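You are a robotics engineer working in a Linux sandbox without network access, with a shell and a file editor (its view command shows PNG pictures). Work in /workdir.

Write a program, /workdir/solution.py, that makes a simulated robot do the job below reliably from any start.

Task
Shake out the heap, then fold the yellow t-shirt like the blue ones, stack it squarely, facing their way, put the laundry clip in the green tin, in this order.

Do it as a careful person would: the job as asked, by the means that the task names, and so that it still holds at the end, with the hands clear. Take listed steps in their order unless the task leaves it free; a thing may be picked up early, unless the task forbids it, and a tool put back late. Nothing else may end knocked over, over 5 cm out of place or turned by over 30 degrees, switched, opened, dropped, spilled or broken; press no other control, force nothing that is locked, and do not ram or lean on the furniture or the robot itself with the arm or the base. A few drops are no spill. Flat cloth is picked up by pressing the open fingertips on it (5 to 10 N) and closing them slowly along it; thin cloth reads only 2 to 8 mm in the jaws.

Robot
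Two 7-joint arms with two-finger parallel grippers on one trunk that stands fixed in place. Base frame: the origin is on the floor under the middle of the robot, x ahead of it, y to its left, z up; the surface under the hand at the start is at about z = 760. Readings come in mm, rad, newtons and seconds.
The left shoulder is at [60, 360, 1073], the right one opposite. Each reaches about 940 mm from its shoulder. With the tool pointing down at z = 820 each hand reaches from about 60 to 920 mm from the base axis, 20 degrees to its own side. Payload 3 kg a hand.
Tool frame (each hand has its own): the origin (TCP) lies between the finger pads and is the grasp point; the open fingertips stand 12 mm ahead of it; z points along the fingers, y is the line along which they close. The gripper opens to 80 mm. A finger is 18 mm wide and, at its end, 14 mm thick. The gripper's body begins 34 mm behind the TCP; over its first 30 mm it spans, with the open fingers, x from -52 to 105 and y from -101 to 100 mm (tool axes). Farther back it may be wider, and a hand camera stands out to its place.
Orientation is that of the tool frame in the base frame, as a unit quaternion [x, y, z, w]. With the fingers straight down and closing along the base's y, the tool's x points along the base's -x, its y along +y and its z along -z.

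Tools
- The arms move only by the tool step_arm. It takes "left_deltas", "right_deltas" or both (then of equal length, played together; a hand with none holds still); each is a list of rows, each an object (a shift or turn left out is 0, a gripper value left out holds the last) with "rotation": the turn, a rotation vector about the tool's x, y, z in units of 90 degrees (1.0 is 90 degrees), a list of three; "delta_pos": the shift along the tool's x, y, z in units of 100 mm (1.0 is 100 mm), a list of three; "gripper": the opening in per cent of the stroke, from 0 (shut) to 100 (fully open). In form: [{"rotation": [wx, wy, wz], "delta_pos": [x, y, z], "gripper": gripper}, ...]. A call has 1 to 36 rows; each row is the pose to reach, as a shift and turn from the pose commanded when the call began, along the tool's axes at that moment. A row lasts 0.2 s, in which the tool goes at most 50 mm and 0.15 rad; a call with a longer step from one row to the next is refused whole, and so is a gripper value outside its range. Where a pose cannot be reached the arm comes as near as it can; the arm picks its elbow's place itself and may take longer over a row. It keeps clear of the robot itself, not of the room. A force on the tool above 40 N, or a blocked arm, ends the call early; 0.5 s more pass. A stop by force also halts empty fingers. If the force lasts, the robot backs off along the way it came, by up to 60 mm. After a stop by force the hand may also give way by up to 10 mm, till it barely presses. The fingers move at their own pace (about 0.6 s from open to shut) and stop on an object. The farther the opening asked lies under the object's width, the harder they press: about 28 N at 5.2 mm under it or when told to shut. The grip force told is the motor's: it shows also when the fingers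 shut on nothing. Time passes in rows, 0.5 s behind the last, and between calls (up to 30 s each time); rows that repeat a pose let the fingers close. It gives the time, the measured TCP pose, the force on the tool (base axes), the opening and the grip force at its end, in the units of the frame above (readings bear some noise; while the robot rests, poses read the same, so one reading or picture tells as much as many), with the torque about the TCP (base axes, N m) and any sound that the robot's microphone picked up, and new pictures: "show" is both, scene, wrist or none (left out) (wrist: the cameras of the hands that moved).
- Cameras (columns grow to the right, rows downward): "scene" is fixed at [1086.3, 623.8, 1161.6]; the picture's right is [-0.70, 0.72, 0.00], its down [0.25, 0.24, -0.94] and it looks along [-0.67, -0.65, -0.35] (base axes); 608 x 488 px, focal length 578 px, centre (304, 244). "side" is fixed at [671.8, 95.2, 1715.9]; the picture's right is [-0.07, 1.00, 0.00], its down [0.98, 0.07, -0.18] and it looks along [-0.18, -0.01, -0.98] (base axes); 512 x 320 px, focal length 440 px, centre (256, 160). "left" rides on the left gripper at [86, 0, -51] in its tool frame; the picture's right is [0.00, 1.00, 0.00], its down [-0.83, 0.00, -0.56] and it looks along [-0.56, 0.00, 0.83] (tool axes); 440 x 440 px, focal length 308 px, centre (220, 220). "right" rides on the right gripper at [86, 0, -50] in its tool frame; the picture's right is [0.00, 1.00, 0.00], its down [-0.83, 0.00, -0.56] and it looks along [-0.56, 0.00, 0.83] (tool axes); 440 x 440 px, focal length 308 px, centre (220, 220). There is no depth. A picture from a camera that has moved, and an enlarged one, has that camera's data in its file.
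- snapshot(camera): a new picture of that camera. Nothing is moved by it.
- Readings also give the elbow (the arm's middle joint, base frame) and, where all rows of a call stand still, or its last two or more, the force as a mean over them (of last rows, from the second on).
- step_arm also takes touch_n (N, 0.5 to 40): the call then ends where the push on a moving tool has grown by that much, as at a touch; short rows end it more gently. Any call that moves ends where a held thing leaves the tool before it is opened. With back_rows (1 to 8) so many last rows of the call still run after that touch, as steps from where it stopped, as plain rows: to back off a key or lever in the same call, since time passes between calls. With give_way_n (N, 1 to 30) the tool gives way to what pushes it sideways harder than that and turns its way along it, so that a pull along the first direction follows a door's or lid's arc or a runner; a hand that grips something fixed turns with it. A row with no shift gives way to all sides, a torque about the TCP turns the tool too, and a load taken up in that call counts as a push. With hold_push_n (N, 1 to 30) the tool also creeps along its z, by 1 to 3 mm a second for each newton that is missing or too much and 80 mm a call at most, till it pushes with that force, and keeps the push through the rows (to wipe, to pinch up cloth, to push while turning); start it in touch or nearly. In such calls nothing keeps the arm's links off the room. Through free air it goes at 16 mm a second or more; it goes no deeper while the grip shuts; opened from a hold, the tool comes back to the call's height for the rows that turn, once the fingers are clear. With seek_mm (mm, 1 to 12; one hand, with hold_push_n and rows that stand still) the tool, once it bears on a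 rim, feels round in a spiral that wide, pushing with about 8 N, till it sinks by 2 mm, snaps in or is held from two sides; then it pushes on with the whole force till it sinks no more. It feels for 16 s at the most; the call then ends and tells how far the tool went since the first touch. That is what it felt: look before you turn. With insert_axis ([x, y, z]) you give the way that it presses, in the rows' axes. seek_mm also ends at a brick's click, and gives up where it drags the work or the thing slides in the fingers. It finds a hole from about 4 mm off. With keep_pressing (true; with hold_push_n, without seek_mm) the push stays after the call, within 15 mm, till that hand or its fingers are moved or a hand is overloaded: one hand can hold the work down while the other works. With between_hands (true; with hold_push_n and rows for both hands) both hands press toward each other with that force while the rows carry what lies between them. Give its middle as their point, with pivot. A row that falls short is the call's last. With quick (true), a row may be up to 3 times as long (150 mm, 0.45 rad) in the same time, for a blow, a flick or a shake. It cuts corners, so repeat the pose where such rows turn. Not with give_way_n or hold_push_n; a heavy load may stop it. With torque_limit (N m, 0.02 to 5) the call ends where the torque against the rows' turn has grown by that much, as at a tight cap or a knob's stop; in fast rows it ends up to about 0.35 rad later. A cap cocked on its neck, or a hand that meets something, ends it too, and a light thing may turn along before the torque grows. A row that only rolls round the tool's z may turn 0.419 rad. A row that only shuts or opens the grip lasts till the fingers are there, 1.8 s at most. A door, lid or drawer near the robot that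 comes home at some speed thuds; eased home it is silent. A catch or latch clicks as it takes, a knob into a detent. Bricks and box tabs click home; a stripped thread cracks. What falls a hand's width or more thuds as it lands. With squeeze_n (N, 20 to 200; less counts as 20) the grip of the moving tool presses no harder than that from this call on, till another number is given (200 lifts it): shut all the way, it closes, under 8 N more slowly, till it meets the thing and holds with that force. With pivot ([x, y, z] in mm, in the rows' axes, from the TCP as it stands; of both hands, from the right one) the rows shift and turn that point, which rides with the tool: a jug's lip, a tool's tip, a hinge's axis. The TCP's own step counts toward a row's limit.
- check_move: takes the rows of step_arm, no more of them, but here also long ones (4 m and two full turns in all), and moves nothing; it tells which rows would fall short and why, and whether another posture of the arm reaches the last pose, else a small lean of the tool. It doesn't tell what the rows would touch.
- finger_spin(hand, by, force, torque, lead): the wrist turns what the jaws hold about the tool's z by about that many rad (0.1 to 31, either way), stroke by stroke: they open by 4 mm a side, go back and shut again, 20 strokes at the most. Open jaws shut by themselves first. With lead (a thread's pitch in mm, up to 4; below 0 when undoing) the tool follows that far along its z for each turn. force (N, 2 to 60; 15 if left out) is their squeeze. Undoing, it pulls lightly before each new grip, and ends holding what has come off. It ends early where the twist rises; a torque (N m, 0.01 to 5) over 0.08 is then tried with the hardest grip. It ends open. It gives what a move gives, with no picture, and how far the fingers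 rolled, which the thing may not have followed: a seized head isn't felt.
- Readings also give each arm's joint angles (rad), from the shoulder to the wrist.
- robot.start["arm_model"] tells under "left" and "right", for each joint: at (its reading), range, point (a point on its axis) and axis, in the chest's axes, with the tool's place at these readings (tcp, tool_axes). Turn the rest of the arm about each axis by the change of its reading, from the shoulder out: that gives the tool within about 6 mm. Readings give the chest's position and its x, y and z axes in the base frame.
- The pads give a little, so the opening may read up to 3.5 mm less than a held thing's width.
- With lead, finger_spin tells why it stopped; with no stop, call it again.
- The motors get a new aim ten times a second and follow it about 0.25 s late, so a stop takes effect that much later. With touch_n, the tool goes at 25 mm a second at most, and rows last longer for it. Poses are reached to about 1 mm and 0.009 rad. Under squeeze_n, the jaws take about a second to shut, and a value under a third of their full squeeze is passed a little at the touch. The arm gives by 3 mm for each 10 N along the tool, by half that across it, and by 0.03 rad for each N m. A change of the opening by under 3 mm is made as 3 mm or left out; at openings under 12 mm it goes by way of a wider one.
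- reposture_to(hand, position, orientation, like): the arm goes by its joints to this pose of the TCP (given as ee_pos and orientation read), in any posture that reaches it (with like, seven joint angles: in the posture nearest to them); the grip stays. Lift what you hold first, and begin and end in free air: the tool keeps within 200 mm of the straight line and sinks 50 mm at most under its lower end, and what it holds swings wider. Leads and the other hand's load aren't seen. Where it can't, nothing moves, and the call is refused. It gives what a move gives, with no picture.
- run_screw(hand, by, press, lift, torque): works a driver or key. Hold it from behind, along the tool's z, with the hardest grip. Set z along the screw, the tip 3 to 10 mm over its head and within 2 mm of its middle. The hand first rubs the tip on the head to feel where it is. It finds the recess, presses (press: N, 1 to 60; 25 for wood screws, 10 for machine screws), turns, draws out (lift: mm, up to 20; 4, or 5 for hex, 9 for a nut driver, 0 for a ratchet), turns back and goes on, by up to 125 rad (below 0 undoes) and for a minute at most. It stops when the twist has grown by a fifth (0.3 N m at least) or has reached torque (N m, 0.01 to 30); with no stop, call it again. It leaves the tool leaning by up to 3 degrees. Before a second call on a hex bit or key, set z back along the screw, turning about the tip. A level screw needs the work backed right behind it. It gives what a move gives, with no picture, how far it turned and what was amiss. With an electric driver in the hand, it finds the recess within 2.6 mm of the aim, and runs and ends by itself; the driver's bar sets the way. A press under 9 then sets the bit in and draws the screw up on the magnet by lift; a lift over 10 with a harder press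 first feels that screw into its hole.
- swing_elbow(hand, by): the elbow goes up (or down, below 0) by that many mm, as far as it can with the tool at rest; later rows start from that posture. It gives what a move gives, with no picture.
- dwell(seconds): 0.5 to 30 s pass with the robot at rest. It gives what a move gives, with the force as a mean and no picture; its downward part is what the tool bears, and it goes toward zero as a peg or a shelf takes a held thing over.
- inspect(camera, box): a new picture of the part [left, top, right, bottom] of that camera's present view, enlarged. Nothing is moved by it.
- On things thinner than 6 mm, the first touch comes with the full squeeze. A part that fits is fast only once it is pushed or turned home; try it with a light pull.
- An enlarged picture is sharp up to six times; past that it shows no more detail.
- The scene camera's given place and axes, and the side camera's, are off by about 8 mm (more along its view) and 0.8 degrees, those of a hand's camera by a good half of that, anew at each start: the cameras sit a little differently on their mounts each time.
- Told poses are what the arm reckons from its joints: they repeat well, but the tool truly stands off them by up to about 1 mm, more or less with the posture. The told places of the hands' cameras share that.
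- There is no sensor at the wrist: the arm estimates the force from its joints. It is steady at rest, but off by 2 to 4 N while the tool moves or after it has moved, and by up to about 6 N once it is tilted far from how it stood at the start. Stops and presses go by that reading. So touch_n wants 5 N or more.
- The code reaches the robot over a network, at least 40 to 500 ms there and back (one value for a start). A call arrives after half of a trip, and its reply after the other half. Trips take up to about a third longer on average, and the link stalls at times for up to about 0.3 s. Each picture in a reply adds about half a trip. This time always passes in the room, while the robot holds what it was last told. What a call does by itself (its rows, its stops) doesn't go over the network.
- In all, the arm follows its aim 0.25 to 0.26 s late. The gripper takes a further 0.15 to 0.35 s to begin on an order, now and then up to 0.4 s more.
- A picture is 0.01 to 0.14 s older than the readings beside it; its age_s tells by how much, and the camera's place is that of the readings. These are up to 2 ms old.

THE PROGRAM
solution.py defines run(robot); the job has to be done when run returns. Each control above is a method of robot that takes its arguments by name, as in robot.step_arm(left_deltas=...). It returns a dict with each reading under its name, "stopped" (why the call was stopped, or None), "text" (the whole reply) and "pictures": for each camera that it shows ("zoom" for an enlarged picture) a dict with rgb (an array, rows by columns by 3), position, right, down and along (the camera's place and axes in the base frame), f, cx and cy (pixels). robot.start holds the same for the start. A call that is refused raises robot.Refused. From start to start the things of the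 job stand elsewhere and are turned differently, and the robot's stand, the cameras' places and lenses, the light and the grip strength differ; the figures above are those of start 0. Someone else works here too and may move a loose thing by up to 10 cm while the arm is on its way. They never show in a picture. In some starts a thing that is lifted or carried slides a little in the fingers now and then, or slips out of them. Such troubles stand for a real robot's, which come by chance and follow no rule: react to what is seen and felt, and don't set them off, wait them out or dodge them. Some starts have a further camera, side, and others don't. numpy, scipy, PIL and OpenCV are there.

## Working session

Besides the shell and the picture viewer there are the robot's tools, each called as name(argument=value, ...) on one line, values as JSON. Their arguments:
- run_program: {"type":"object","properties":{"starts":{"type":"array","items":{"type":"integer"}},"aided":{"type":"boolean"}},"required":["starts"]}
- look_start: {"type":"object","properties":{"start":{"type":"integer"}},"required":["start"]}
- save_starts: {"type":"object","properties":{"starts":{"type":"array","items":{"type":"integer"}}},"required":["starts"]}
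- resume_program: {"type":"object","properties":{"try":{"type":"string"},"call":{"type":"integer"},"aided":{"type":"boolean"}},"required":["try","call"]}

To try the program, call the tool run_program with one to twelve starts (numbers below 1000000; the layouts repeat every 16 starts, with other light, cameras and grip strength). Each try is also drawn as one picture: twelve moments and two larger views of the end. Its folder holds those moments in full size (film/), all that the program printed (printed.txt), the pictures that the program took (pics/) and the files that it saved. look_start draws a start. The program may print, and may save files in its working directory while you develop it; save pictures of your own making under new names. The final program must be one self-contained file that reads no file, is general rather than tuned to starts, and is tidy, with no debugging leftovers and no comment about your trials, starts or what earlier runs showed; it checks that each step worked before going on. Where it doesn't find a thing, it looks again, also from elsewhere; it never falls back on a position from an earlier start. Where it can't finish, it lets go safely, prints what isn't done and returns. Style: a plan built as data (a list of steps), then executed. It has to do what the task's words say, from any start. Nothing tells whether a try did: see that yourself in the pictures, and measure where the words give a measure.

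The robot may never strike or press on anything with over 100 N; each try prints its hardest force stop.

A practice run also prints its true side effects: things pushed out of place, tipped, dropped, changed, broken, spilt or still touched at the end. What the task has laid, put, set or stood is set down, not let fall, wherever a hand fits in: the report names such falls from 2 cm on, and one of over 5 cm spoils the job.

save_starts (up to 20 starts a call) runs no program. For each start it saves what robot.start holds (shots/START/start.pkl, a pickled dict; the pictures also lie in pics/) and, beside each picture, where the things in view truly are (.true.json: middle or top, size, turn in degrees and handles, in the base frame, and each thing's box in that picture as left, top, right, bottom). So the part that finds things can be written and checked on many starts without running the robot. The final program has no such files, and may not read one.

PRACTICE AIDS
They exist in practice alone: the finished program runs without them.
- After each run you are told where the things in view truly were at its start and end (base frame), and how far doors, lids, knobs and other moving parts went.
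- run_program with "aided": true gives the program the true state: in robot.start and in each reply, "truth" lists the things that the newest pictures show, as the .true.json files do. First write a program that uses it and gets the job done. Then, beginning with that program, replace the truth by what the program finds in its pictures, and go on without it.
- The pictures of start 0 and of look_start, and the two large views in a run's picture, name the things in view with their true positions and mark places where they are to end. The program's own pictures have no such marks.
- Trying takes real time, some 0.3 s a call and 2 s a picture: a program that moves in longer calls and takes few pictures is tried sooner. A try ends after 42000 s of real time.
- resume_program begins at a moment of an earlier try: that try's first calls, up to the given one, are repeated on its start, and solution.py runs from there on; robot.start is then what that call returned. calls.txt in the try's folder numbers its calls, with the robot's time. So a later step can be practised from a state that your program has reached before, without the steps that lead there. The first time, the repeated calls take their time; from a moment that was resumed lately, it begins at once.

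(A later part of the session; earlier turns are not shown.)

```bash
cd /workdir; cat dev/f1.py
```

```text
"""Shakes out the yellow t-shirt, folds it onto the pile of blue ones and puts the laundry clip in the green tin.

The shirt is hung from both hands and trailed onto the table, first by its sleeves and then by its hem, till it lies
flat and face up. It is folded across by a pinch along its waist, and its sides are folded in as it is laid on the
pile. Both hands must reach the pile for that, so its tray is slid nearer and back again afterwards.

Lengths are in mm and angles in degrees, in the robot's base frame.
"""
from collections import namedtuple
from contextlib import suppress

import cv2
import numpy as np
from scipy import ndimage
from scipy.spatial.transform import Rotation

X, Y, Z = np.eye(3)
HANDS = ("left", "right")
SIDE = {"left": 1.0, "right": -1.0}
OTHER = {"left": "right", "right": "left"}
SHOULDER = {hand: np.array([60.0, 360.0 * SIDE[hand], 1073.0]) for hand in HANDS}
FINGERS_DOWN = np.diag([-1.0, 1.0, -1.0])
WRIST_REACH = 706.0
CAMERA = np.array([86.0, 0.0, -51.0])
CAMERA_CORNERS = np.array([[x, y, z] for x, z in ((69, -62), (86, -50), (104, -38)) for y in (-22, 22)], float)
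BODY_SIZE = (58, 202)
BODY_OUTLINE = np.array([[x, y] for x in (-0.5, 0.5) for y in np.linspace(-0.5, 0.5, 5)]) * BODY_SIZE
TABLE = 760.0


class Trouble(Exception):
    """A step did not work out."""


def unit(v):
    return np.asarray(v, float) / max(np.linalg.norm(v), 1e-9)


def heading(yaw):
    return np.array([np.cos(np.radians(yaw)), np.sin(np.radians(yaw)), 0.0])


def bearing(v):
    return float(np.degrees(np.arctan2(v[1], v[0])))


def nearest(yaw, about, period=180.0):
    return (yaw - about + period / 2) % period - period / 2 + about


def level(p, z=0.0):
    return np.array([p[0], p[1], z], float)


def apart(p, q):
    return float(np.hypot(p[0] - q[0], p[1] - q[1]))


class Place(namedtuple("Place", "centre yaw")):
    """Where a thing lies on the table, and which way its own x axis points."""

    def at(self, ahead, left=0.0, z=0.0):
        return level(self.centre, z) + ahead * heading(self.yaw) + left * heading(self.yaw + 90)

    def local(self, points):
        return (np.asarray(points)[..., :2] - self.centre[:2]) @ np.c_[heading(self.yaw), heading(self.yaw + 90)][:2]

    def covers(self, points, size, margin=0.0):
        return (np.abs(self.local(points)) < np.array(size[:2]) / 2 + margin).all(-1)

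    def bounds(self, points):
        """The least and the greatest local coordinates of the points, but for the odd stray one."""
        return np.percentile(self.local(points), [0.5, 99.5], axis=0)


# ---------------------------------------------------------------- moving

def tool_axes(yaw, pitch=0.0, roll=0.0):
    """Fingers down, then pitched away from the camera's side, rolled, and turned about the vertical."""
    return Rotation.from_euler("ZXY", [yaw, roll, -pitch], degrees=True).as_matrix() @ FINGERS_DOWN


def stretch(hand, p, axes):
    """How far the wrist is from the shoulder with the tool at this pose."""
    out = p - 207.0 * axes[:, 2] - SHOULDER[hand]
    return np.linalg.norm(out - 88.0 * unit(out - (out @ axes[:, 2]) * axes[:, 2]))


def leaned(hand, p, axes):
    """The tool's axes, leaned away from the shoulder as far as it takes to reach p."""
    if stretch(hand, p, axes) <= WRIST_REACH:
        return axes
    hinge = unit(np.cross(axes[:, 2], p - SHOULDER[hand]))
    low, high = 0.0, max(0.0, np.arccos(axes[:, 2] @ unit(p - SHOULDER[hand])) - np.arctan2(88.0, 207.0))
    for _ in range(9):
        middle = (low + high) / 2
        if stretch(hand, p, Rotation.from_rotvec(hinge * middle).as_matrix() @ axes) > WRIST_REACH:
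            low = middle
        else:
            high = middle
    return Rotation.from_rotvec(hinge * high).as_matrix() @ axes


def keeps_off(spots, yaw, place, size, margin=0.0):
    """Whether the body of a hand that stands upright at these spots keeps off a thing."""
    outline = spots[..., None, :2] + BODY_OUTLINE @ np.array([heading(yaw), heading(yaw + 90)])[:, :2]
    return ~place.covers(outline, size, margin).any(-1)


def rotation_from(a, b):
    return Rotation.from_matrix(a.T @ b).as_rotvec()


def turned(axes, rotation):
    return axes @ Rotation.from_rotvec(rotation).as_matrix()


def to(p=None, yaw=None, pitch=None, roll=None, grip=None):
    """One hand's part of a waypoint; what is left out stays as it is."""
    aim = [*([None] * 3 if p is None else p), yaw, pitch, roll]
    return np.array([np.nan if v is None else v for v in aim], float), grip


def pair(middle, span, turn=0.0, pitch=(0, 0), tilt=(0, 0), grip=None):
    """Both hands side by side with their cameras outward; turn swings the left one away from the robot.

    Pitch leans a hand toward its camera, tilt leans it toward the side that faced the robot before the turn.
    """
    half = heading(90 - turn) * span / 2
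    return {hand: to(np.asarray(middle) + SIDE[hand] * half, -90 * SIDE[hand] - turn, p, t * SIDE[hand], grip)
            for hand, p, t in zip(HANDS, pitch, tilt)}


def paced(waypoint, step):
    """The waypoint, approached in rows of at most this length."""
    return {**waypoint, "step": step}


PAUSE = {}
Row = namedtuple("Row", "p axes grip aim")


class Arms:
    """Plays waypoints, each a dict of to() by hand, as rows of step_arm."""

    def __init__(self, robot):
        self.robot = robot
        self.now = robot.start
        self.told = {hand: (self.position(hand), self.axes(hand)) for hand in HANDS}
        self.aim = {}
        for hand in HANDS:
            yaw, roll, pitch = Rotation.from_matrix(self.axes(hand) @ FINGERS_DOWN).as_euler("ZXY", degrees=True)
            self.aim[hand] = np.r_[self.position(hand), nearest(yaw, -45 * SIDE[hand], 360), -pitch, roll]

    def position(self, hand):
        return np.array(self.now[hand + "_ee_pos"], float)

    def axes(self, hand):
        return Rotation.from_quat(self.now[hand + "_orientation"]).as_matrix()

    def opening(self, hand):
        return self.now[hand + "_opening"]

    def span(self):
        return apart(self.position("left"), self.position("right"))

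    def shifted(self, shift, hands=HANDS, grip=None):
        return {hand: to(self.aim[hand][:3] + shift, grip=grip) for hand in hands}

    def rows(self, way, step, turn):
        """Cuts the way into rows that shift by at most step and turn by at most turn (rad)."""
        hands = [hand for hand in HANDS if any(hand in waypoint for waypoint in way)]
        aim = {hand: self.aim[hand] for hand in hands}
        last = {hand: self.told[hand] for hand in hands}
        rows = []
        for waypoint in way:
            wish = {hand: waypoint.get(hand, to()) for hand in hands}
            change = {hand: np.nan_to_num(wish[hand][0] - aim[hand]) for hand in hands}
            stride = waypoint.get("step", step)
            count = int(np.ceil(max(max(np.linalg.norm(c[:3]) / stride, np.radians(np.linalg.norm(c[3:])) / turn, 1)
                                    for c in change.values()) - 1e-6))
            for _ in range(count):
                aim = {hand: aim[hand] + change[hand] / count for hand in hands}
                pose = {hand: (a[:3], leaned(hand, a[:3], tool_axes(*a[3:]))) for hand, a in aim.items()}
                moves = {hand: (pose[hand][0] - last[hand][0], rotation_from(last[hand][1], pose[hand][1]))
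                         for hand in hands}
                parts = int(np.ceil(max(max(np.linalg.norm(d) / (stride + 4), np.linalg.norm(r) / (turn + 0.008), 1)
                                        for d, r in moves.values())))
                for k in np.arange(1, parts + 1) / parts:
                    rows.append({hand: Row(last[hand][0] + k * d, turned(last[hand][1], k * r), wish[hand][1],
                                           aim[hand]) for hand, (d, r) in moves.items()})
                last = pose
        return rows

    def delta(self, hand, row):
        p, axes = self.told[hand]
        delta = {"delta_pos": (axes.T @ (row.p - p) / 100).tolist(),
                 "rotation": (rotation_from(axes, row.axes) / (np.pi / 2)).tolist()}
        if row.grip is not None:
            delta["gripper"] = float(np.clip(row.grip / 0.8, 0, 100))
        return delta

    def miss(self, hand, row):
        """How far the hand is from a row; a turn counts as the travel of a point 150 mm away."""
        return max(np.linalg.norm(self.position(hand) - row.p),
                   150 * np.linalg.norm(rotation_from(self.axes(hand), row.axes)))

    def play(self, *way, step=45.0, turn=0.138, show="none", **options):
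        """Tells whether the hands got to the last waypoint."""
        rows = self.rows(way, step, turn)
        pressing = "hold_push_n" in options
        for first in range(0, len(rows), 36):
            batch = rows[first:first + 36]
            deltas = {hand + "_deltas": [self.delta(hand, row[hand]) for row in batch] for hand in batch[0]}
            self.now = self.robot.step_arm(**deltas, **options, show=show if first + 36 >= len(rows) else "none")
            arrived = not self.now["stopped"]
            for hand, row in batch[-1].items():
                self.aim[hand] = row.aim
                if self.now["stopped"] or pressing or self.miss(hand, row) > 14:
                    reached = min((row[hand] for row in batch), key=lambda row: self.miss(hand, row))
                    self.aim[hand] = np.r_[self.position(hand), reached.aim[3:]]
                    arrived &= pressing or self.miss(hand, row) < 30
                true_to_row = np.linalg.norm(rotation_from(self.axes(hand), row.axes)) < 0.03
                self.told[hand] = (self.position(hand), row.axes if true_to_row else self.axes(hand))
            if not arrived:
                return False
        return True

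    def go(self, *way, **options):
        if not self.play(*way, **options):
            raise Trouble(self.now["stopped"] or "a hand did not get where it was sent")

    def fly(self, *way, step=90.0, **options):
        """A brisk move through free air."""
        self.go(*way, step=step, turn=0.3, quick=True, **options)

    def release(self, hands=HANDS, gap=45, lift=90):
        self.go({hand: to(grip=gap) for hand in hands}, self.shifted(lift * Z, hands))

    def unwind(self):
        """Brings raised arms whose upper joints have wound up against each other back to the posture they began in."""
        for hand in HANDS:
            like = np.array(self.robot.start[hand + "_joint angles"])
            if abs(self.now[hand + "_joint angles"][2] - like[2]) > 0.7 and self.position(hand)[2] > TABLE + 190:
                like[6] += SIDE[hand] * np.radians(self.aim[hand][3])
                with suppress(self.robot.Refused):
                    reply = self.robot.reposture_to(hand=hand, position=self.position(hand).tolist(),
                                                    orientation=list(self.now[hand + "_orientation"]),
                                                    like=like.tolist())
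                    self.now = {**reply, "pictures": self.now["pictures"]}
                    self.told[hand] = (self.position(hand), self.axes(hand))
                log(self, 'unwind')  #dbg

    def view(self, hand):
        return self.now["pictures"][hand]
```

```bash
cd /workdir; sed -n 1,340p dev/f3.py
```

```text
# ---------------------------------------------------------------- the job

SIZES = {"clip": CLIP_SIZE, "tin": TIN_SIZE, "pile": PILE_SIZE, "tray": TRAY_SIZE}
SEARCH_SPOTS = [(760, 330), (760, 560), (760, 100), (760, -130), (700, 760)]
FARTHEST_PINCH = 800
FARTHEST_DOCK = 305
SHAKES = 6
CROSS_FOLD = 21
PACKET_HALF_WIDTH = 79
COLLAR_HOLD = 144
PILE_TOP = TABLE + PILE_SIZE[2]
PATS = [(-88, -45), (-88, 40), (0, 55), (0, -55)]


class Job:
    def __init__(self, robot):
        self.arms = Arms(robot)
        self.camera_error = np.zeros(2)
        self.places = {}
        self.home = {}
        self.edge = self.dock = self.fold_line = self.shirt = self.pile_edges = None

    @property
    def rim(self):
        """The y of the basket's left rim."""
        return self.places["basket"].at(0, BASKET_SIZE[1] / 2)[1]

    @property
    def lane(self):
        """The y of the middle of the free table between the basket and the tray."""
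        left = self.places["tray"].at(-TRAY_SIZE[0] / 2, -TRAY_SIZE[1] / 2)[1]
        return max((self.rim + left) / 2, left - 225)

    # Looking

    def picture(self, hand):
        picture = dict(self.arms.view(hand))
        if hand == "left":
            picture["position"] = picture["position"] - self.arms.axes(hand)[:, :2] @ self.camera_error
        return picture

    def clear(self, hands=HANDS):
        """A waypoint that takes the hands straight up, above all things on the table."""
        return {hand: to(level(self.arms.aim[hand], max(self.arms.aim[hand][2], TABLE + 150))) for hand in hands}

    def take_pictures(self, poses):
        self.arms.play(self.clear(poses), poses, PAUSE, step=90, turn=0.3, quick=True, show="wrist")
        self.arms.unwind()

    def look(self, hand, p, yaw=0.0, pitch=0.0):
        """A picture with the hand at this pose; the other hand makes room."""
        other = OTHER[hand]
        aside = p[1] - SIDE[hand] * max(400, SIDE[hand] * (p[1] - self.arms.aim[other][1]))
        self.take_pictures({hand: to(p, yaw, pitch, 0, 80), other: to([560, aside, 1100], 0, 0, 0, 80)})
        return self.picture(hand)

    def peer(self, spot, height, yaw=0.0, hand="left"):
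        """A slanting picture with the spot in its middle."""
        return self.look(hand, level(spot, TABLE + height) - heading(yaw) * (0.68 * height - 52), yaw)

    def view_pile(self):
        """A picture from straight above the pile."""
        mark('overlook')  #dbg
        return self.look("left", self.places["tray"].at(0, 0, PILE_TOP + 340) - tool_axes(-90, -34) @ CAMERA, -90, -34)

    def find(self, name, picture, near):
        if name == "tray":
            return find_tray(picture, near, self.edge)
        return {"clip": find_clip, "tin": find_tin, "pile": find_pile}[name](picture, near)

    def search(self, name):
        """Looks along the table from high up till the thing shows, and notes what else is in view."""
        last = [self.places[name].centre] if name in self.places else []
        for spot in last + SEARCH_SPOTS:
            picture = self.peer(spot, 360)
            self.edge = self.edge or find_table_edge(picture)
            wanted = {"clip", "tin", "pile"} - set(self.places) | {name}
            found = {thing: self.find(thing, picture, spot) for thing in wanted}
            self.places.update({thing: place for thing, place in found.items() if place})
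            if found[name]:
                return
        raise Trouble(f"the {name} is not in view")

    def locate(self, name, yaw=0.0):
        """Where the thing is now, from a close look."""
        for attempt in range(3):
            if attempt or name not in self.places:
                self.search(name)
            last = self.places[name]
            spot = last.at(-100) if name == "tray" else last.centre
            place = self.find(name, self.peer(spot, 200 + SIZES[name][2], yaw), last.centre)
            if place:
                self.places[name] = place
                compare(self, name, place)  #dbg
                return place
        raise Trouble(f"the {name} is not in view")

    def view_shirt(self, cameras=("left",), z=TABLE + 4, free=HANDS):
        """Looks at the shirt from above; a hand that is not free holds on."""
        mark('look')  #dbg
        poses = pair(level(self.shirt, 1080), 330, grip=80)
        self.take_pictures({hand: poses[hand] for hand in free})
        cloth = Cloth([self.picture(hand) for hand in cameras], self.shirt, z, self.edge)
        self.shirt = cloth.points.mean(0)
        return cloth

    def find_shirt(self):
        for spot in [(760, 0), (760, -300), (760, 300)]:
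            area = Map(spot, 260, 330)
            picture = self.peer(spot, 360, hand="right")
            cloth = area.lay(picture, shirt_in(picture), TABLE + 40) > 0.5
            if cloth.sum() * CELL ** 2 > 12000:
                return area.xy[cloth].mean(0)
        raise Trouble("the shirt is not in view")

    def basket_near(self, spot):
        """Where the basket stands; if none shows from two heights, it counts as standing out of the way."""
        for height in (400, 330):
            basket = find_basket(self.peer(spot, height, hand="right"), spot)
            if basket:
                return basket
        return Place(level(spot) - 300 * Y, 0.0)

    def calibrate(self):
        """Looks at the tin from two sides, which tells how far the left camera sits off its told place."""
        for _ in range(2):
            (first, a), (second, b) = [(self.locate("tin", yaw).centre[:2], self.arms.axes("left")[:2, :2])
                                       for yaw in (0, -90)]
            error = np.linalg.solve(a - b, first - second)
            note('camera error', error.round(1))  #dbg
            if np.linalg.norm(error) < 20:
                self.camera_error += error
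                return

    def survey(self):
        self.shirt = self.find_shirt()
        self.places["basket"] = self.basket_near(self.shirt - [10, 340])
        compare(self, 'basket', self.places["basket"])  #dbg
        self.search("pile")
        if self.edge is None:
            raise Trouble("the table's edge is not in view")
        self.calibrate()
        self.places["tray"] = self.places["pile"]
        self.home["tray"] = self.locate("tray")
        self.fold_line = max(self.rim + 32, -125)
        self.dock = Place(np.array([self.edge + 132, self.fold_line + 380, 0]), 10.0)
        note('edge', self.edge, 'rim', self.rim, 'fold', self.fold_line, 'shirt', self.shirt)  #dbg

    # The clip, the tin and the tray

    def carry_clip(self, goal, floor):
        """Takes the clip and sets it down at the goal, on a floor this far above the table."""
        arms = self.arms
        clip = self.locate("clip")
        yaw = nearest(clip.yaw, -45)
        mark('over clip')  #dbg
        arms.fly({"left": to(clip.at(0, 0, TABLE + 110), yaw, grip=50)}, PAUSE, show="wrist")
        seen = find_clip(self.picture("left"), clip.centre)
        if not seen or apart(seen.centre, clip.centre) > 12:
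            raise Trouble("the clip has moved")
        arms.go({"left": to(seen.at(0, 0, TABLE + 36))}, step=40)
        arms.go({"left": to(seen.at(0, 0, TABLE + 17))}, step=10, touch_n=10)
        mark('clip')  #dbg
        arms.go({"left": to(grip=0)})
        if not 10 < arms.opening("left") < 28:
            raise Trouble("the clip is not in the fingers")
        arms.go({"left": to(seen.at(0, 0, TABLE + 62))},
                {"left": to(goal.at(0, 0, TABLE + 62), nearest(goal.yaw, -45))})
        arms.play({"left": to(goal.at(0, 0, TABLE + 18 + floor))}, step=10, touch_n=10)
        if arms.opening("left") < 10:
            raise Trouble("the clip has slipped out")
        arms.go({"left": to(grip=30)}, {"left": to(goal.at(0, 0, TABLE + 110))})
        self.places["clip"] = goal

    def shift_tin(self, goal):
        """Draws the tin along the table by its end wall, with the fingers inside it."""
        for _ in range(4):
            tin = self.locate("tin", -90)
            self.home.setdefault("tin", tin)
            if apart(tin.centre, goal.centre) < 20:
                return
            end = np.sign(tin.local(goal.centre)[0])
            aim = Place(goal.centre, nearest(goal.yaw, tin.yaw))
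            mark('tin')  #dbg
            self.arms.fly({"left": to(tin.at(20 * end, 0, TABLE + 90), tin.yaw, grip=22)},
                          paced({"left": to(tin.at(20 * end, 0, TABLE + 24))}, 25),
                          paced({"left": to(aim.at(45 * end, 0, TABLE + 24), aim.yaw)}, 20),
                          {"left": to(aim.at(35 * end, 0, TABLE + 26))}, {"left": to(aim.at(35 * end, 0, TABLE + 90))})
            self.places["tin"] = aim
        raise Trouble("the tin does not go where it should")

    def pull_tray(self, tray, goal):
        """Hooks both fingertips behind the tray's near rim, toward the side that it is to go to, and draws it."""
        arms = self.arms
        back, left = tray.local(goal.centre) * [-1, 1]
        left = np.clip(130 * left / max(back, 1), -48, 48)

        def at(place, ahead, height):
            return {"left": to(place.at(ahead, left, TABLE + height), place.yaw, 20, 0, 80)}

        arms.fly(at(tray, -180, 130), paced(at(tray, -156, 66), 40))
        arms.go(paced(at(tray, -143, 32), 18), at(tray, -113, 28), PAUSE, at(tray, -122, 28), step=12)
        mark('hooked!')  #dbg
        arms.play(at(tray, -122, 20.5), step=5, touch_n=8)
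        if arms.position("left")[2] < TABLE + 23:
            mark('slid!')  #dbg
            arms.go(at(goal, -122, 20.5), step=15)
            tray = goal
        arms.go(at(tray, -121, 32), at(tray, -160, 110))
        return tray

    def push_tray(self, tray, distance, yaw):
        """Pushes the tray ahead with both fingertips against the lowest shirt, turning it to the yaw on the way."""
        goal = Place(tray.centre + distance * heading((tray.yaw + yaw) / 2), yaw)
        left = np.clip(-170 * (yaw - tray.yaw) / distance, -35, 35)

        def at(place, ahead, height):
            return {"left": to(place.at(ahead, left, TABLE + height), place.yaw, 26, 0, 80)}

        self.arms.fly(at(tray, -180, 130), paced(at(tray, -156, 66), 40))
        mark('pushed!')  #dbg
        self.arms.go(paced(at(tray, -143, 32), 18), at(tray, -121, 28), at(tray, -115, 24), at(goal, -109, 24), step=15)
        self.arms.go(at(goal, -121, 32), at(goal, -160, 110))
        return goal

    def slide_tray(self, goal, slack):
        """Pushes or pulls the tray till it stands at the goal; a way to the side takes a pull and a push."""
        for _ in range(6):
            tray = self.locate("tray")
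            ahead, left = (goal.centre - tray.centre)[:2]
            if np.hypot(ahead, left) < slack and abs(tray.yaw - goal.yaw) < 0.6 * slack:
                return
            nearer = goal.centre - X * max(0, ahead + 0.7 * abs(left))
            if ahead > max(abs(left), 5):
                self.places["tray"] = self.push_tray(tray, ahead, goal.yaw)
            elif nearer[0] < self.dock.centre[0] - 12:
                self.places["tray"] = self.push_tray(tray, abs(left) + 10, goal.yaw)
            else:
                self.places["tray"] = self.pull_tray(tray, Place(nearer, goal.yaw))
        raise Trouble("the tray does not go where it should")

    def make_room(self):
        """Moves the tin out of the tray's way."""
        tin = self.places["tin"]
        free = max(self.dock.centre[1] + 260, self.home["tray"].centre[1] + 185)
        if tin.centre[1] < free:
            self.shift_tin(Place(np.array([tin.centre[0], free + 20, 0]), tin.yaw))

    def set_clip_aside(self):
        self.carry_clip(Place(np.array([self.edge + 90, self.places["tin"].centre[1] + 130, 0]), 0.0), 0)

    def widen_lane(self):
        """Has the tray stand back from the shirt's room, and farther to the left than at first if need be."""
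        goal = self.home["tray"]
        if goal.centre[1] < self.dock.centre[1] - 5:
            goal = Place(self.dock.centre + [63, 25, 0], 5.0)
        if apart(self.places["tray"].centre, goal.centre) > 10:
            self.slide_tray(goal, 30)

    def fetch_tray(self):
        self.slide_tray(self.dock, 18)

    def return_tray(self):
        home = self.home["tray"]
        self.slide_tray(Place(home.centre - 6 * X, home.yaw), 24)
        report(self)  #dbg

    def return_tin(self):
        if "tin" in self.home:
            self.shift_tin(self.home["tin"])

    def stow_clip(self):
        self.carry_clip(self.locate("tin", -90), 5)
        tin = self.locate("tin", -90)
        clip = find_clip(self.picture("left"), tin.centre)
        if not clip or not tin.covers(clip.centre, TIN_SIZE, -12):
            raise Trouble("the clip is not in the tin")

    # The shirt

    def camera_pitch(self, place, pitch):
        """The pitch, lessened till the camera of a hand that pinches here clears the basket and the pile."""
        while pitch > -12:
            corners = place.at(0, 0, TABLE + 14) + CAMERA_CORNERS @ tool_axes(place.yaw, pitch).T
            if not any((self.places[name].covers(corners, size, margin) & (corners[:, 2] < TABLE + size[2] + 3)).any()
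                       for name, size, margin in (("basket", BASKET_SIZE, 10), ("tray", PILE_SIZE, 2))):
                break
            pitch -= 1
        return pitch

    def off_basket(self, spots, yaw, margin=0):
        return keeps_off(spots, yaw, self.places["basket"], BASKET_SIZE, margin)

    def hand_fits(self, spots, yaw):
        """Whether a hand at these spots is well clear of the basket, the tray and the things at the back."""
        off_tray = ~self.places["tray"].covers(spots, TRAY_SIZE, 14)
        return self.off_basket(spots, yaw, 11) & off_tray & (spots[..., 0] < FARTHEST_PINCH)

    def crowding(self, spot, yaw):
        """How far the right hand has to move in from this spot to keep off the basket."""
        for shift in range(0, 50, 2):
            if self.off_basket(spot + shift * heading(yaw), yaw):
                return shift
        raise Trouble("the shirt lies too near the basket")

    def pinch(self, holds, gap, force=7, pitch=(0, 0), feel=4, floor=TABLE):
        """Presses the open fingertips on the cloth, feeling the last of the way, and closes them along it.

        A hand that gets nothing tries again, wider and harder.
        """
        if max(hold.centre[0] for hold in holds.values()) > FARTHEST_PINCH + 15:
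            raise Trouble("the shirt is out of reach")
        pitches = {hand: self.camera_pitch(hold, wish) for (hand, hold), wish in zip(holds.items(), pitch)}
        note('pinch', holds, pitches)  #dbg

        def short_by(distance):
            return {hand: to(hold.at(0, 0, floor + 15) - distance * tool_axes(hold.yaw, pitches[hand])[:, 2],
                             hold.yaw, pitches[hand], 0, gap) for hand, hold in holds.items()}

        mark('over')  #dbg
        self.arms.fly(short_by(155), paced(short_by(64), 45), paced(short_by(feel), 10))
        for _ in range(3):
            mark('pinched!')  #dbg
            grips = [gap] * (5 + feel // 3) + [0]
            self.arms.go(*[{hand: to(grip=grip) for hand in holds} for grip in grips], hold_push_n=force)
            holds = {hand: hold for hand, hold in holds.items() if self.arms.opening(hand) < 1.5}
            if not holds:
                return
            note('TROUBLE again', list(holds))  #dbg
            gap, force = gap + 6, force + 2
            self.arms.go(short_by(feel + 8), PAUSE, PAUSE, short_by(feel))
        raise Trouble("the fingers get no cloth")

    def pinch_across(self, middle, reach):
        """Pinches a ridge across the shirt, each hand as far out from the middle as its reach says."""
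        self.pinch({hand: Place(middle.at(0, SIDE[hand] * reach[hand]), middle.yaw - 90 * SIDE[hand])
                    for hand in HANDS}, 36)
```

```bash
cd /workdir; sed -n 341,661p dev/f3.py
```

```text
    def check_hold(self):
        for hand in HANDS:
            if self.arms.opening(hand) < 0.8:
                raise Trouble(f"the {hand} hand holds no cloth")

    def shake(self, stroke, times):
        mark('shaken!')  #dbg
        self.arms.go(*[self.arms.shifted(np.array(stroke) * k) for k in [1, 0] * times + [0]],
                     step=140, turn=0.43, quick=True)
        self.check_hold()

    def shake_and_trail(self):
        """Hangs the shirt taut between the hands, shakes it and trails it onto the table, still holding it.

        Tells how far to the left of the middle its tail comes to lie.
        """
        arms = self.arms

        def at(x, z, span):
            return pair([x, self.lane, z], span)

        span = min(arms.span(), 340)
        mark('hang')  #dbg
        arms.fly(arms.shifted(130 * Z), at(660, 1050, span), at(520, 1170, span), step=70)
        mark('widened')  #dbg
        taut = not arms.play(at(520, 1170, 378), step=15, touch_n=7)
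        self.check_hold()
        span = arms.span() - 14 * taut
        arms.go(at(520, 1170, span))
        self.shake((40, 0, -70), 3)
        mark('trail!')  #dbg
        arms.go(paced(at(self.edge - 58, 960, span), 80), at(680, 880, span), at(self.edge + 212, 900, span),
                step=55, quick=True, show="wrist")
        self.shirt = np.array([670, self.lane])
        cloth = Cloth([self.picture(hand) for hand in HANDS], self.shirt, TABLE + 4, self.edge, least=0)
        arms.go(at(self.edge + 252, 822, min(span, 250)))
        return cloth.tip(180)[1] - self.lane if len(cloth.points) else 0.0

    def take_tail(self, hand, cloth):
        """Pinches the nearest tip of the shirt with one hand, beside the other that holds on."""
        holder = self.arms.aim[OTHER[hand]]

        def fits(spots, yaw):
            way = spots - holder[:2]
            beside = (np.linalg.norm(way, axis=1) > 175) & (SIDE[hand] * way[:, 1] > 80)
            return beside & self.hand_fits(spots, yaw) & keeps_off(spots, yaw, Place(holder, holder[3]), BODY_SIZE, 45)

        hold = cloth.hold_near(cloth.tip(180 - 20 * SIDE[hand]), -90 * SIDE[hand], 40, 7, fits)
        self.pinch({hand: hold}, 40, pitch=[10], feel=10)

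    def shake_out(self):
        """Shakes the shirt by two of its tips and trails it onto the table, till its hem lies flat and nearest.

        That takes a hold by both sleeves. With any other hold a free tip hangs lowest, and the hand on its side
        changes over to it. No hand does so three times running, since the other one's hold may be the bad one.
        """
        cloth = self.view_shirt(HANDS)
        holds = {hand: cloth.hold_near(tip, -90 * SIDE[hand], 40, 7, self.hand_fits)
                 for hand, tip in cloth.outer_tips().items()}
        if apart(holds["left"].centre, holds["right"].centre) < 125:
            self.pinch({"left": holds["left"]}, 40, pitch=[10], feel=28)
            self.lay_down(["left"])
            raise Trouble("the heap is too small for both hands")
        self.pinch(holds, 40, pitch=(10, 10), feel=28)
        hand, run_length = "right", 0
        for _ in range(SHAKES):
            change = SIDE[hand] * self.shake_and_trail() < 25 or run_length == 2
            hand, run_length = (OTHER[hand], 1) if change else (hand, run_length + 1)
            self.arms.release([hand])
            cloth = self.view_shirt([hand], free=[hand])
            if cloth.hem():
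                self.arms.release([OTHER[hand]])
                return
            note('STEP shake again', hand)  #dbg
            self.take_tail(hand, cloth)
        raise Trouble("the hem does not come to lie flat")

    def spread(self):
        """Hangs the shirt by the corners of its hem and lays it out toward the side that brings its front up."""
        arms = self.arms
        found = self.view_shirt().hem()
        if not found:
            raise Trouble("the hem does not lie flat")
        hem, width = found
        inset = max(32, self.edge + 36 - hem.centre[0])
        reach = {hand: width / 2 - 18 for hand in HANDS}
        while self.places["tray"].covers(hem.at(inset + 32, reach["left"]), TRAY_SIZE, 16):
            reach["left"] -= 4
        reach["right"] -= self.crowding(hem.at(inset, -reach["right"]), hem.yaw + 90)
        span = min(sum(reach.values()) - 5, 258)

        def at(x, z):
            return pair([x, self.lane, z], span)

        self.pinch_across(Place(hem.at(inset), hem.yaw), reach)
        mark('hang')  #dbg
        arms.fly(arms.shifted(100 * Z), at(620, 1100), at(500, 1210), step=70)
        self.shake((40, 0, -60), 2)
        mark('trail!')  #dbg
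        arms.go(paced(at(self.edge - 58, 990), 80), at(680, 915), at(765, 920), step=55, quick=True, show="wrist")
        self.check_hold()
        pictures = [self.picture(hand) for hand in HANDS]
        if sum(map(print_spots, pictures)) >= 3:
            mark('forward!')  #dbg
            arms.go(at(808, 895), at(815, 815))
        elif not hangs_across(pictures, (self.edge + 25, self.lane - 110), (self.edge + 25, self.lane + 110)):
            raise Trouble("the shirt does not hang by its hem")
        else:
            mark('lifted!')  #dbg
            arms.fly(at(780, 1060), at(862, 1185), PAUSE, step=60)
            mark('draped!')  #dbg
            arms.go(at(862, 1150), at(460, 800))
        self.shirt = np.array([690, self.lane])
        arms.release(["left"])
        if not self.view_shirt(free=["left"]).face((0, 180), 0.75):
            raise Trouble("the shirt does not lie face up")
        arms.release(["right"])

    def fold_across(self):
        """Lifts the shirt by a ridge across its waist, turns it and lays it down with the collar to the left."""
        arms, cloth = self.arms, self.view_shirt()
        shirt = cloth.face((0, 180), 0.75)
        if not shirt:
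            raise Trouble("the shirt's front does not show")
        waist = Place(shirt.at(-CROSS_FOLD), nearest(shirt.yaw, 0))
        reach = {hand: cloth.extent(waist.centre, heading(waist.yaw + 90 * SIDE[hand])) - 26 for hand in HANDS}
        note('shirt', shirt, reach)  #dbg
        if not all(105 < r < 165 for r in reach.values()):
            raise Trouble("the shirt does not lie flat")
        reach = {hand: min(r, 136) for hand, r in reach.items()}
        reach["right"] -= self.crowding(waist.at(0, -reach["right"]), waist.yaw + 90)
        self.pinch_across(waist, reach)
        span = sum(reach.values())
        sense = -1 if np.cos(np.radians(shirt.yaw)) > 0 else 1
        x = self.edge + 102 + sense * (reach["left"] - reach["right"]) / 2

        def at(y, z, share=1.0, lean=1.0):
            pitch, tilt = (0, share * (20 - 5 * lean)), np.array([20, -30]) * min(1, 1.5 * share) * lean
            return pair([x, y, z], span, 90 * sense * share, pitch[::sense], tilt[::sense])

        mark('hang')  #dbg
        arms.fly(arms.shifted(50 * Z), at(self.lane, 1060, 0), step=55)
        self.shake((0, 0, -40), 1)
        start = self.fold_line + 240
        mark('turned!')  #dbg
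        arms.go(*[at(self.lane + (start - self.lane) * k, 1060 - 55 * k, k) for k in (0.25, 0.5, 0.75, 1)], step=40)
        self.check_hold()
        mark('folded!')  #dbg
        arms.go(at(self.fold_line + 135, 900, lean=0.8), at(self.fold_line + 50, 825, lean=0.25),
                paced(at(self.fold_line + 8, 796, lean=0.0), 25), step=40)
        arms.release(gap=40, lift=130)
        self.part()
        self.shirt = np.array([self.edge + 127, self.fold_line + 110])
        shirt = self.view_shirt(z=TABLE + 7).face([90], 0.45)
        if not shirt:
            raise Trouble("the folded shirt's front does not show")
        left_hold = shirt.at(COLLAR_HOLD, -PACKET_HALF_WIDTH)[1]
        self.dock.centre[1] = np.clip(FARTHEST_DOCK, left_hold + 208, left_hold + 218)

    def part(self):
        """Takes the hands away from each other, each to its own side."""
        self.arms.fly({hand: to(aim[:3] + 170 * SIDE[hand] * Y + 60 * Z) for hand, aim in self.arms.aim.items()})

    def measure_pile(self):
        """Notes where the pile's edges are; if it does not show from above, it is looked for from the side."""
        picture = self.view_pile()
        pile = find_pile(picture, self.places["tray"].centre)
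        if not pile:
            pile = self.locate("pile")
            picture = self.picture("left")
        area = Map(pile.centre, 160, 160)
        self.pile_edges = pile.bounds(area.xy[area.lay(picture, coloured(picture, "blue"), PILE_TOP - 11) > 0.5])
        self.places["pile"] = pile
        return pile

    def fold_onto_pile(self):
        """Lifts the shirt by a ridge along one side of the collar, and lays it to and fro on the pile."""
        pile = self.measure_pile()
        compare(self, 'pile', pile)  #dbg
        arms, cloth = self.arms, self.view_shirt(z=TABLE + 7)
        shirt = cloth.face([90], 0.45)
        if not shirt:
            raise Trouble("the shirt's front does not show")
        fold = 60 - cloth.extent(shirt.at(60, -PACKET_HALF_WIDTH), -heading(shirt.yaw))
        note('half', shirt, fold)  #dbg
        along = {"left": COLLAR_HOLD, "right": min(fold + 20, 0)}
        along["right"] += self.crowding(shirt.at(along["right"], -PACKET_HALF_WIDTH), shirt.yaw)
        self.pinch({hand: Place(shirt.at(along[hand], -PACKET_HALF_WIDTH), shirt.yaw - 90 - 90 * SIDE[hand])
                    for hand in HANDS}, 60, 10, pitch=(15, 8), feel=10)
        span = along["left"] - along["right"]
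        ahead = (sum(along.values()) - COLLAR_TIP - fold) / 2 - 5
        start = level(shirt.at(80), 1165)

        def over(lead, left, height, tilt=(12, -42), skew=0):
            return pair(pile.at(ahead + lead, left, PILE_TOP + height), span, 90 - pile.yaw - skew, (10, 24), tilt)

        def turning(k):
            return pair(start + k * (pile.at(ahead, -80, 1165) - start), span, (90 - pile.yaw) * k,
                        (15 - 5 * k, 15 + 9 * k), np.array([12, -42]) * min(1, 1.5 * k))

        mark('hang')  #dbg
        arms.go(arms.shifted(40 * Z), turning(0))
        self.shake((0, 0, -40), 1)
        mark('turned!')  #dbg
        arms.go(*[turning(k) for k in (0.25, 0.5, 0.75, 1)], PAUSE, step=35)
        self.check_hold()
        mark('apex!')  #dbg
        if not arms.play(over(11, -55, 311), over(11, 20, 226), over(11, 61, 163), step=30) and arms.now["stopped"]:
            raise Trouble(arms.now["stopped"])
        mark('laid!')  #dbg
        arms.go(over(2, -42, 60, (5, -35), 3), paced(over(0, -58, 28, (0, -30), 3), 15), step=30)
        mark('released!')  #dbg
        arms.go({hand: to(grip=30) for hand in HANDS},
                paced(over(0, -74, 50, (0, -30), 3), 14), over(0, -92, 130, (0, -30), 3))
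        self.part()
        self.shirt = pile.centre[:2]
        self.check_stack()

    def check_stack(self):
        """The shirt has to be as large as the pile and square, with its front up and its collar over theirs."""
        pile = self.places["pile"]
        cloth = Cloth([self.view_pile()], pile.centre, PILE_TOP + 16, self.edge)
        edges = pile.bounds(cloth.points)
        off = edges - self.pile_edges
        flush = max(np.abs(off).max(), np.abs(off[1] - off[0]).max()) < 25
        square = len(cloth.points) * CELL ** 2 > 0.9 * np.prod(edges[1] - edges[0])
        shirt = cloth.face([pile.yaw], 0.4)
        facing = shirt and abs(shirt.yaw - pile.yaw) < 15 and abs(pile.local(shirt.at(100))[1]) < 25
        note('stack', off.ravel(), 'size', edges[1]-edges[0], off[1]-off[0], 'fill %.3f' % (len(cloth.points)*4/np.prod(edges[1]-edges[0])), shirt and (pile.local(shirt.at(100)), round(shirt.yaw - pile.yaw)))  #dbg
        report(self)  #dbg
        if not (flush and square and facing):
            raise Trouble("the shirt does not lie squarely on the pile")

    def pat_stack(self):
        """Presses the folds of the stacked shirt flat with the fingertips."""
        pile = self.places["pile"]

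        def at(spot, height):
            return {"left": to(pile.at(*spot, PILE_TOP + height), pile.yaw, 0, 0, 30)}

        for spot in PATS:
            self.arms.fly(at(spot, 100), paced(at(spot, 62), 20))
            self.arms.play(at(spot, 25), step=10, touch_n=12)
            self.arms.go(at(spot, 95))
        self.check_stack()

    def clear_pile(self):
        """Takes a shirt that lies badly on the pile off it again."""
        pile = self.places["tray"]
        if pile.covers(self.shirt, TRAY_SIZE):
            cloth = Cloth([self.view_pile()], pile.centre, PILE_TOP + 22, self.edge)
            hold = cloth.hold_near(pile.at(50, -55)[:2], -90, 60, 20, self.off_basket)
            self.pinch({"left": hold}, 60, pitch=[10], feel=45, floor=PILE_TOP)
            self.lay_down(["left"])

    def lay_down(self, holding):
        """Lowers the shirt onto the free table; a single hand draws it out toward its own side."""
        arms = self.arms
        side = sum(SIDE[hand] for hand in holding)
        span = 330 if side else 170
        high = pair([610, self.lane - 260 * side, 1200], span)
        low = pair([785, self.lane - 60 * side, TABLE + 70], span)
        arms.play({hand: to(level(aim, max(aim[2], 1200))) for hand, aim in arms.aim.items()})
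        arms.play(high, {hand: low[hand] for hand in holding})
        arms.play({hand: to(grip=45) for hand in HANDS}, self.clear())
        self.shirt = np.array([690, self.lane])

    def recover(self):
        """Lays down what the hands hold aloft, opens them a little and takes them up."""
        arms = self.arms
        holding = [hand for hand, aim in arms.aim.items()
                   if 0.8 < arms.opening(hand) < 14 and (aim[2] > TABLE + 70 or aim[0] < self.edge)]
        if holding:
            self.lay_down(holding)
        arms.play({hand: to(grip=max(30, arms.opening(hand))) for hand in HANDS}, self.clear())


Step = namedtuple("Step", "name action tries back_to else_to", defaults=(3, None, None))

PLAN = [
    Step("find the things", Job.survey),
    Step("make room for the tray", Job.make_room, else_to="set the clip aside"),
    Step("set the clip aside", Job.set_clip_aside, else_to="clear the pile"),
    Step("clear the pile", Job.clear_pile, else_to="slide the pile back"),
    Step("make room for the shirt", Job.widen_lane, else_to="slide the pile back"),
    Step("shake out the heap", Job.shake_out, 6, else_to="slide the pile back"),
    Step("spread the shirt face up", Job.spread, 6, "shake out the heap", "slide the pile back"),
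    Step("fold the shirt across", Job.fold_across, 4, "shake out the heap", "slide the pile back"),
    Step("bring the pile near", Job.fetch_tray, else_to="slide the pile back"),
    Step("fold the shirt onto the pile", Job.fold_onto_pile, 3, "clear the pile", "slide the pile back"),
    Step("pat the shirt flat", Job.pat_stack, 1, else_to="slide the pile back"),
    Step("slide the pile back", Job.return_tray, else_to="put the tin back"),
    Step("put the tin back", Job.return_tin, else_to="put the clip in the tin"),
    Step("put the clip in the tin", Job.stow_clip),
]


def run(robot):
    """Carries out the plan. A step that fails is tried again from back_to; one that is given up leads to else_to."""
    job = Job(robot)
    setup(job)  #dbg
    names = [step.name for step in PLAN]
    failures = dict.fromkeys(names, 0)
    index = 0
    while index < len(PLAN):
        step = PLAN[index]
        note('STEP', step.name)  #dbg
        try:
            step.action(job)
            index += 1
        except (Trouble, robot.Refused) as trouble:
            note('TROUBLE', trouble)  #dbg
            with suppress(robot.Refused):
                job.recover()
            failures[step.name] += 1
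            if failures[step.name] < step.tries:
                index = names.index(step.back_to or step.name)
            else:
                onward = names.index(step.else_to) if step.else_to else len(PLAN)
                print(f"Not done: {', '.join(names[index:onward])} ({trouble})")
                index = onward
```

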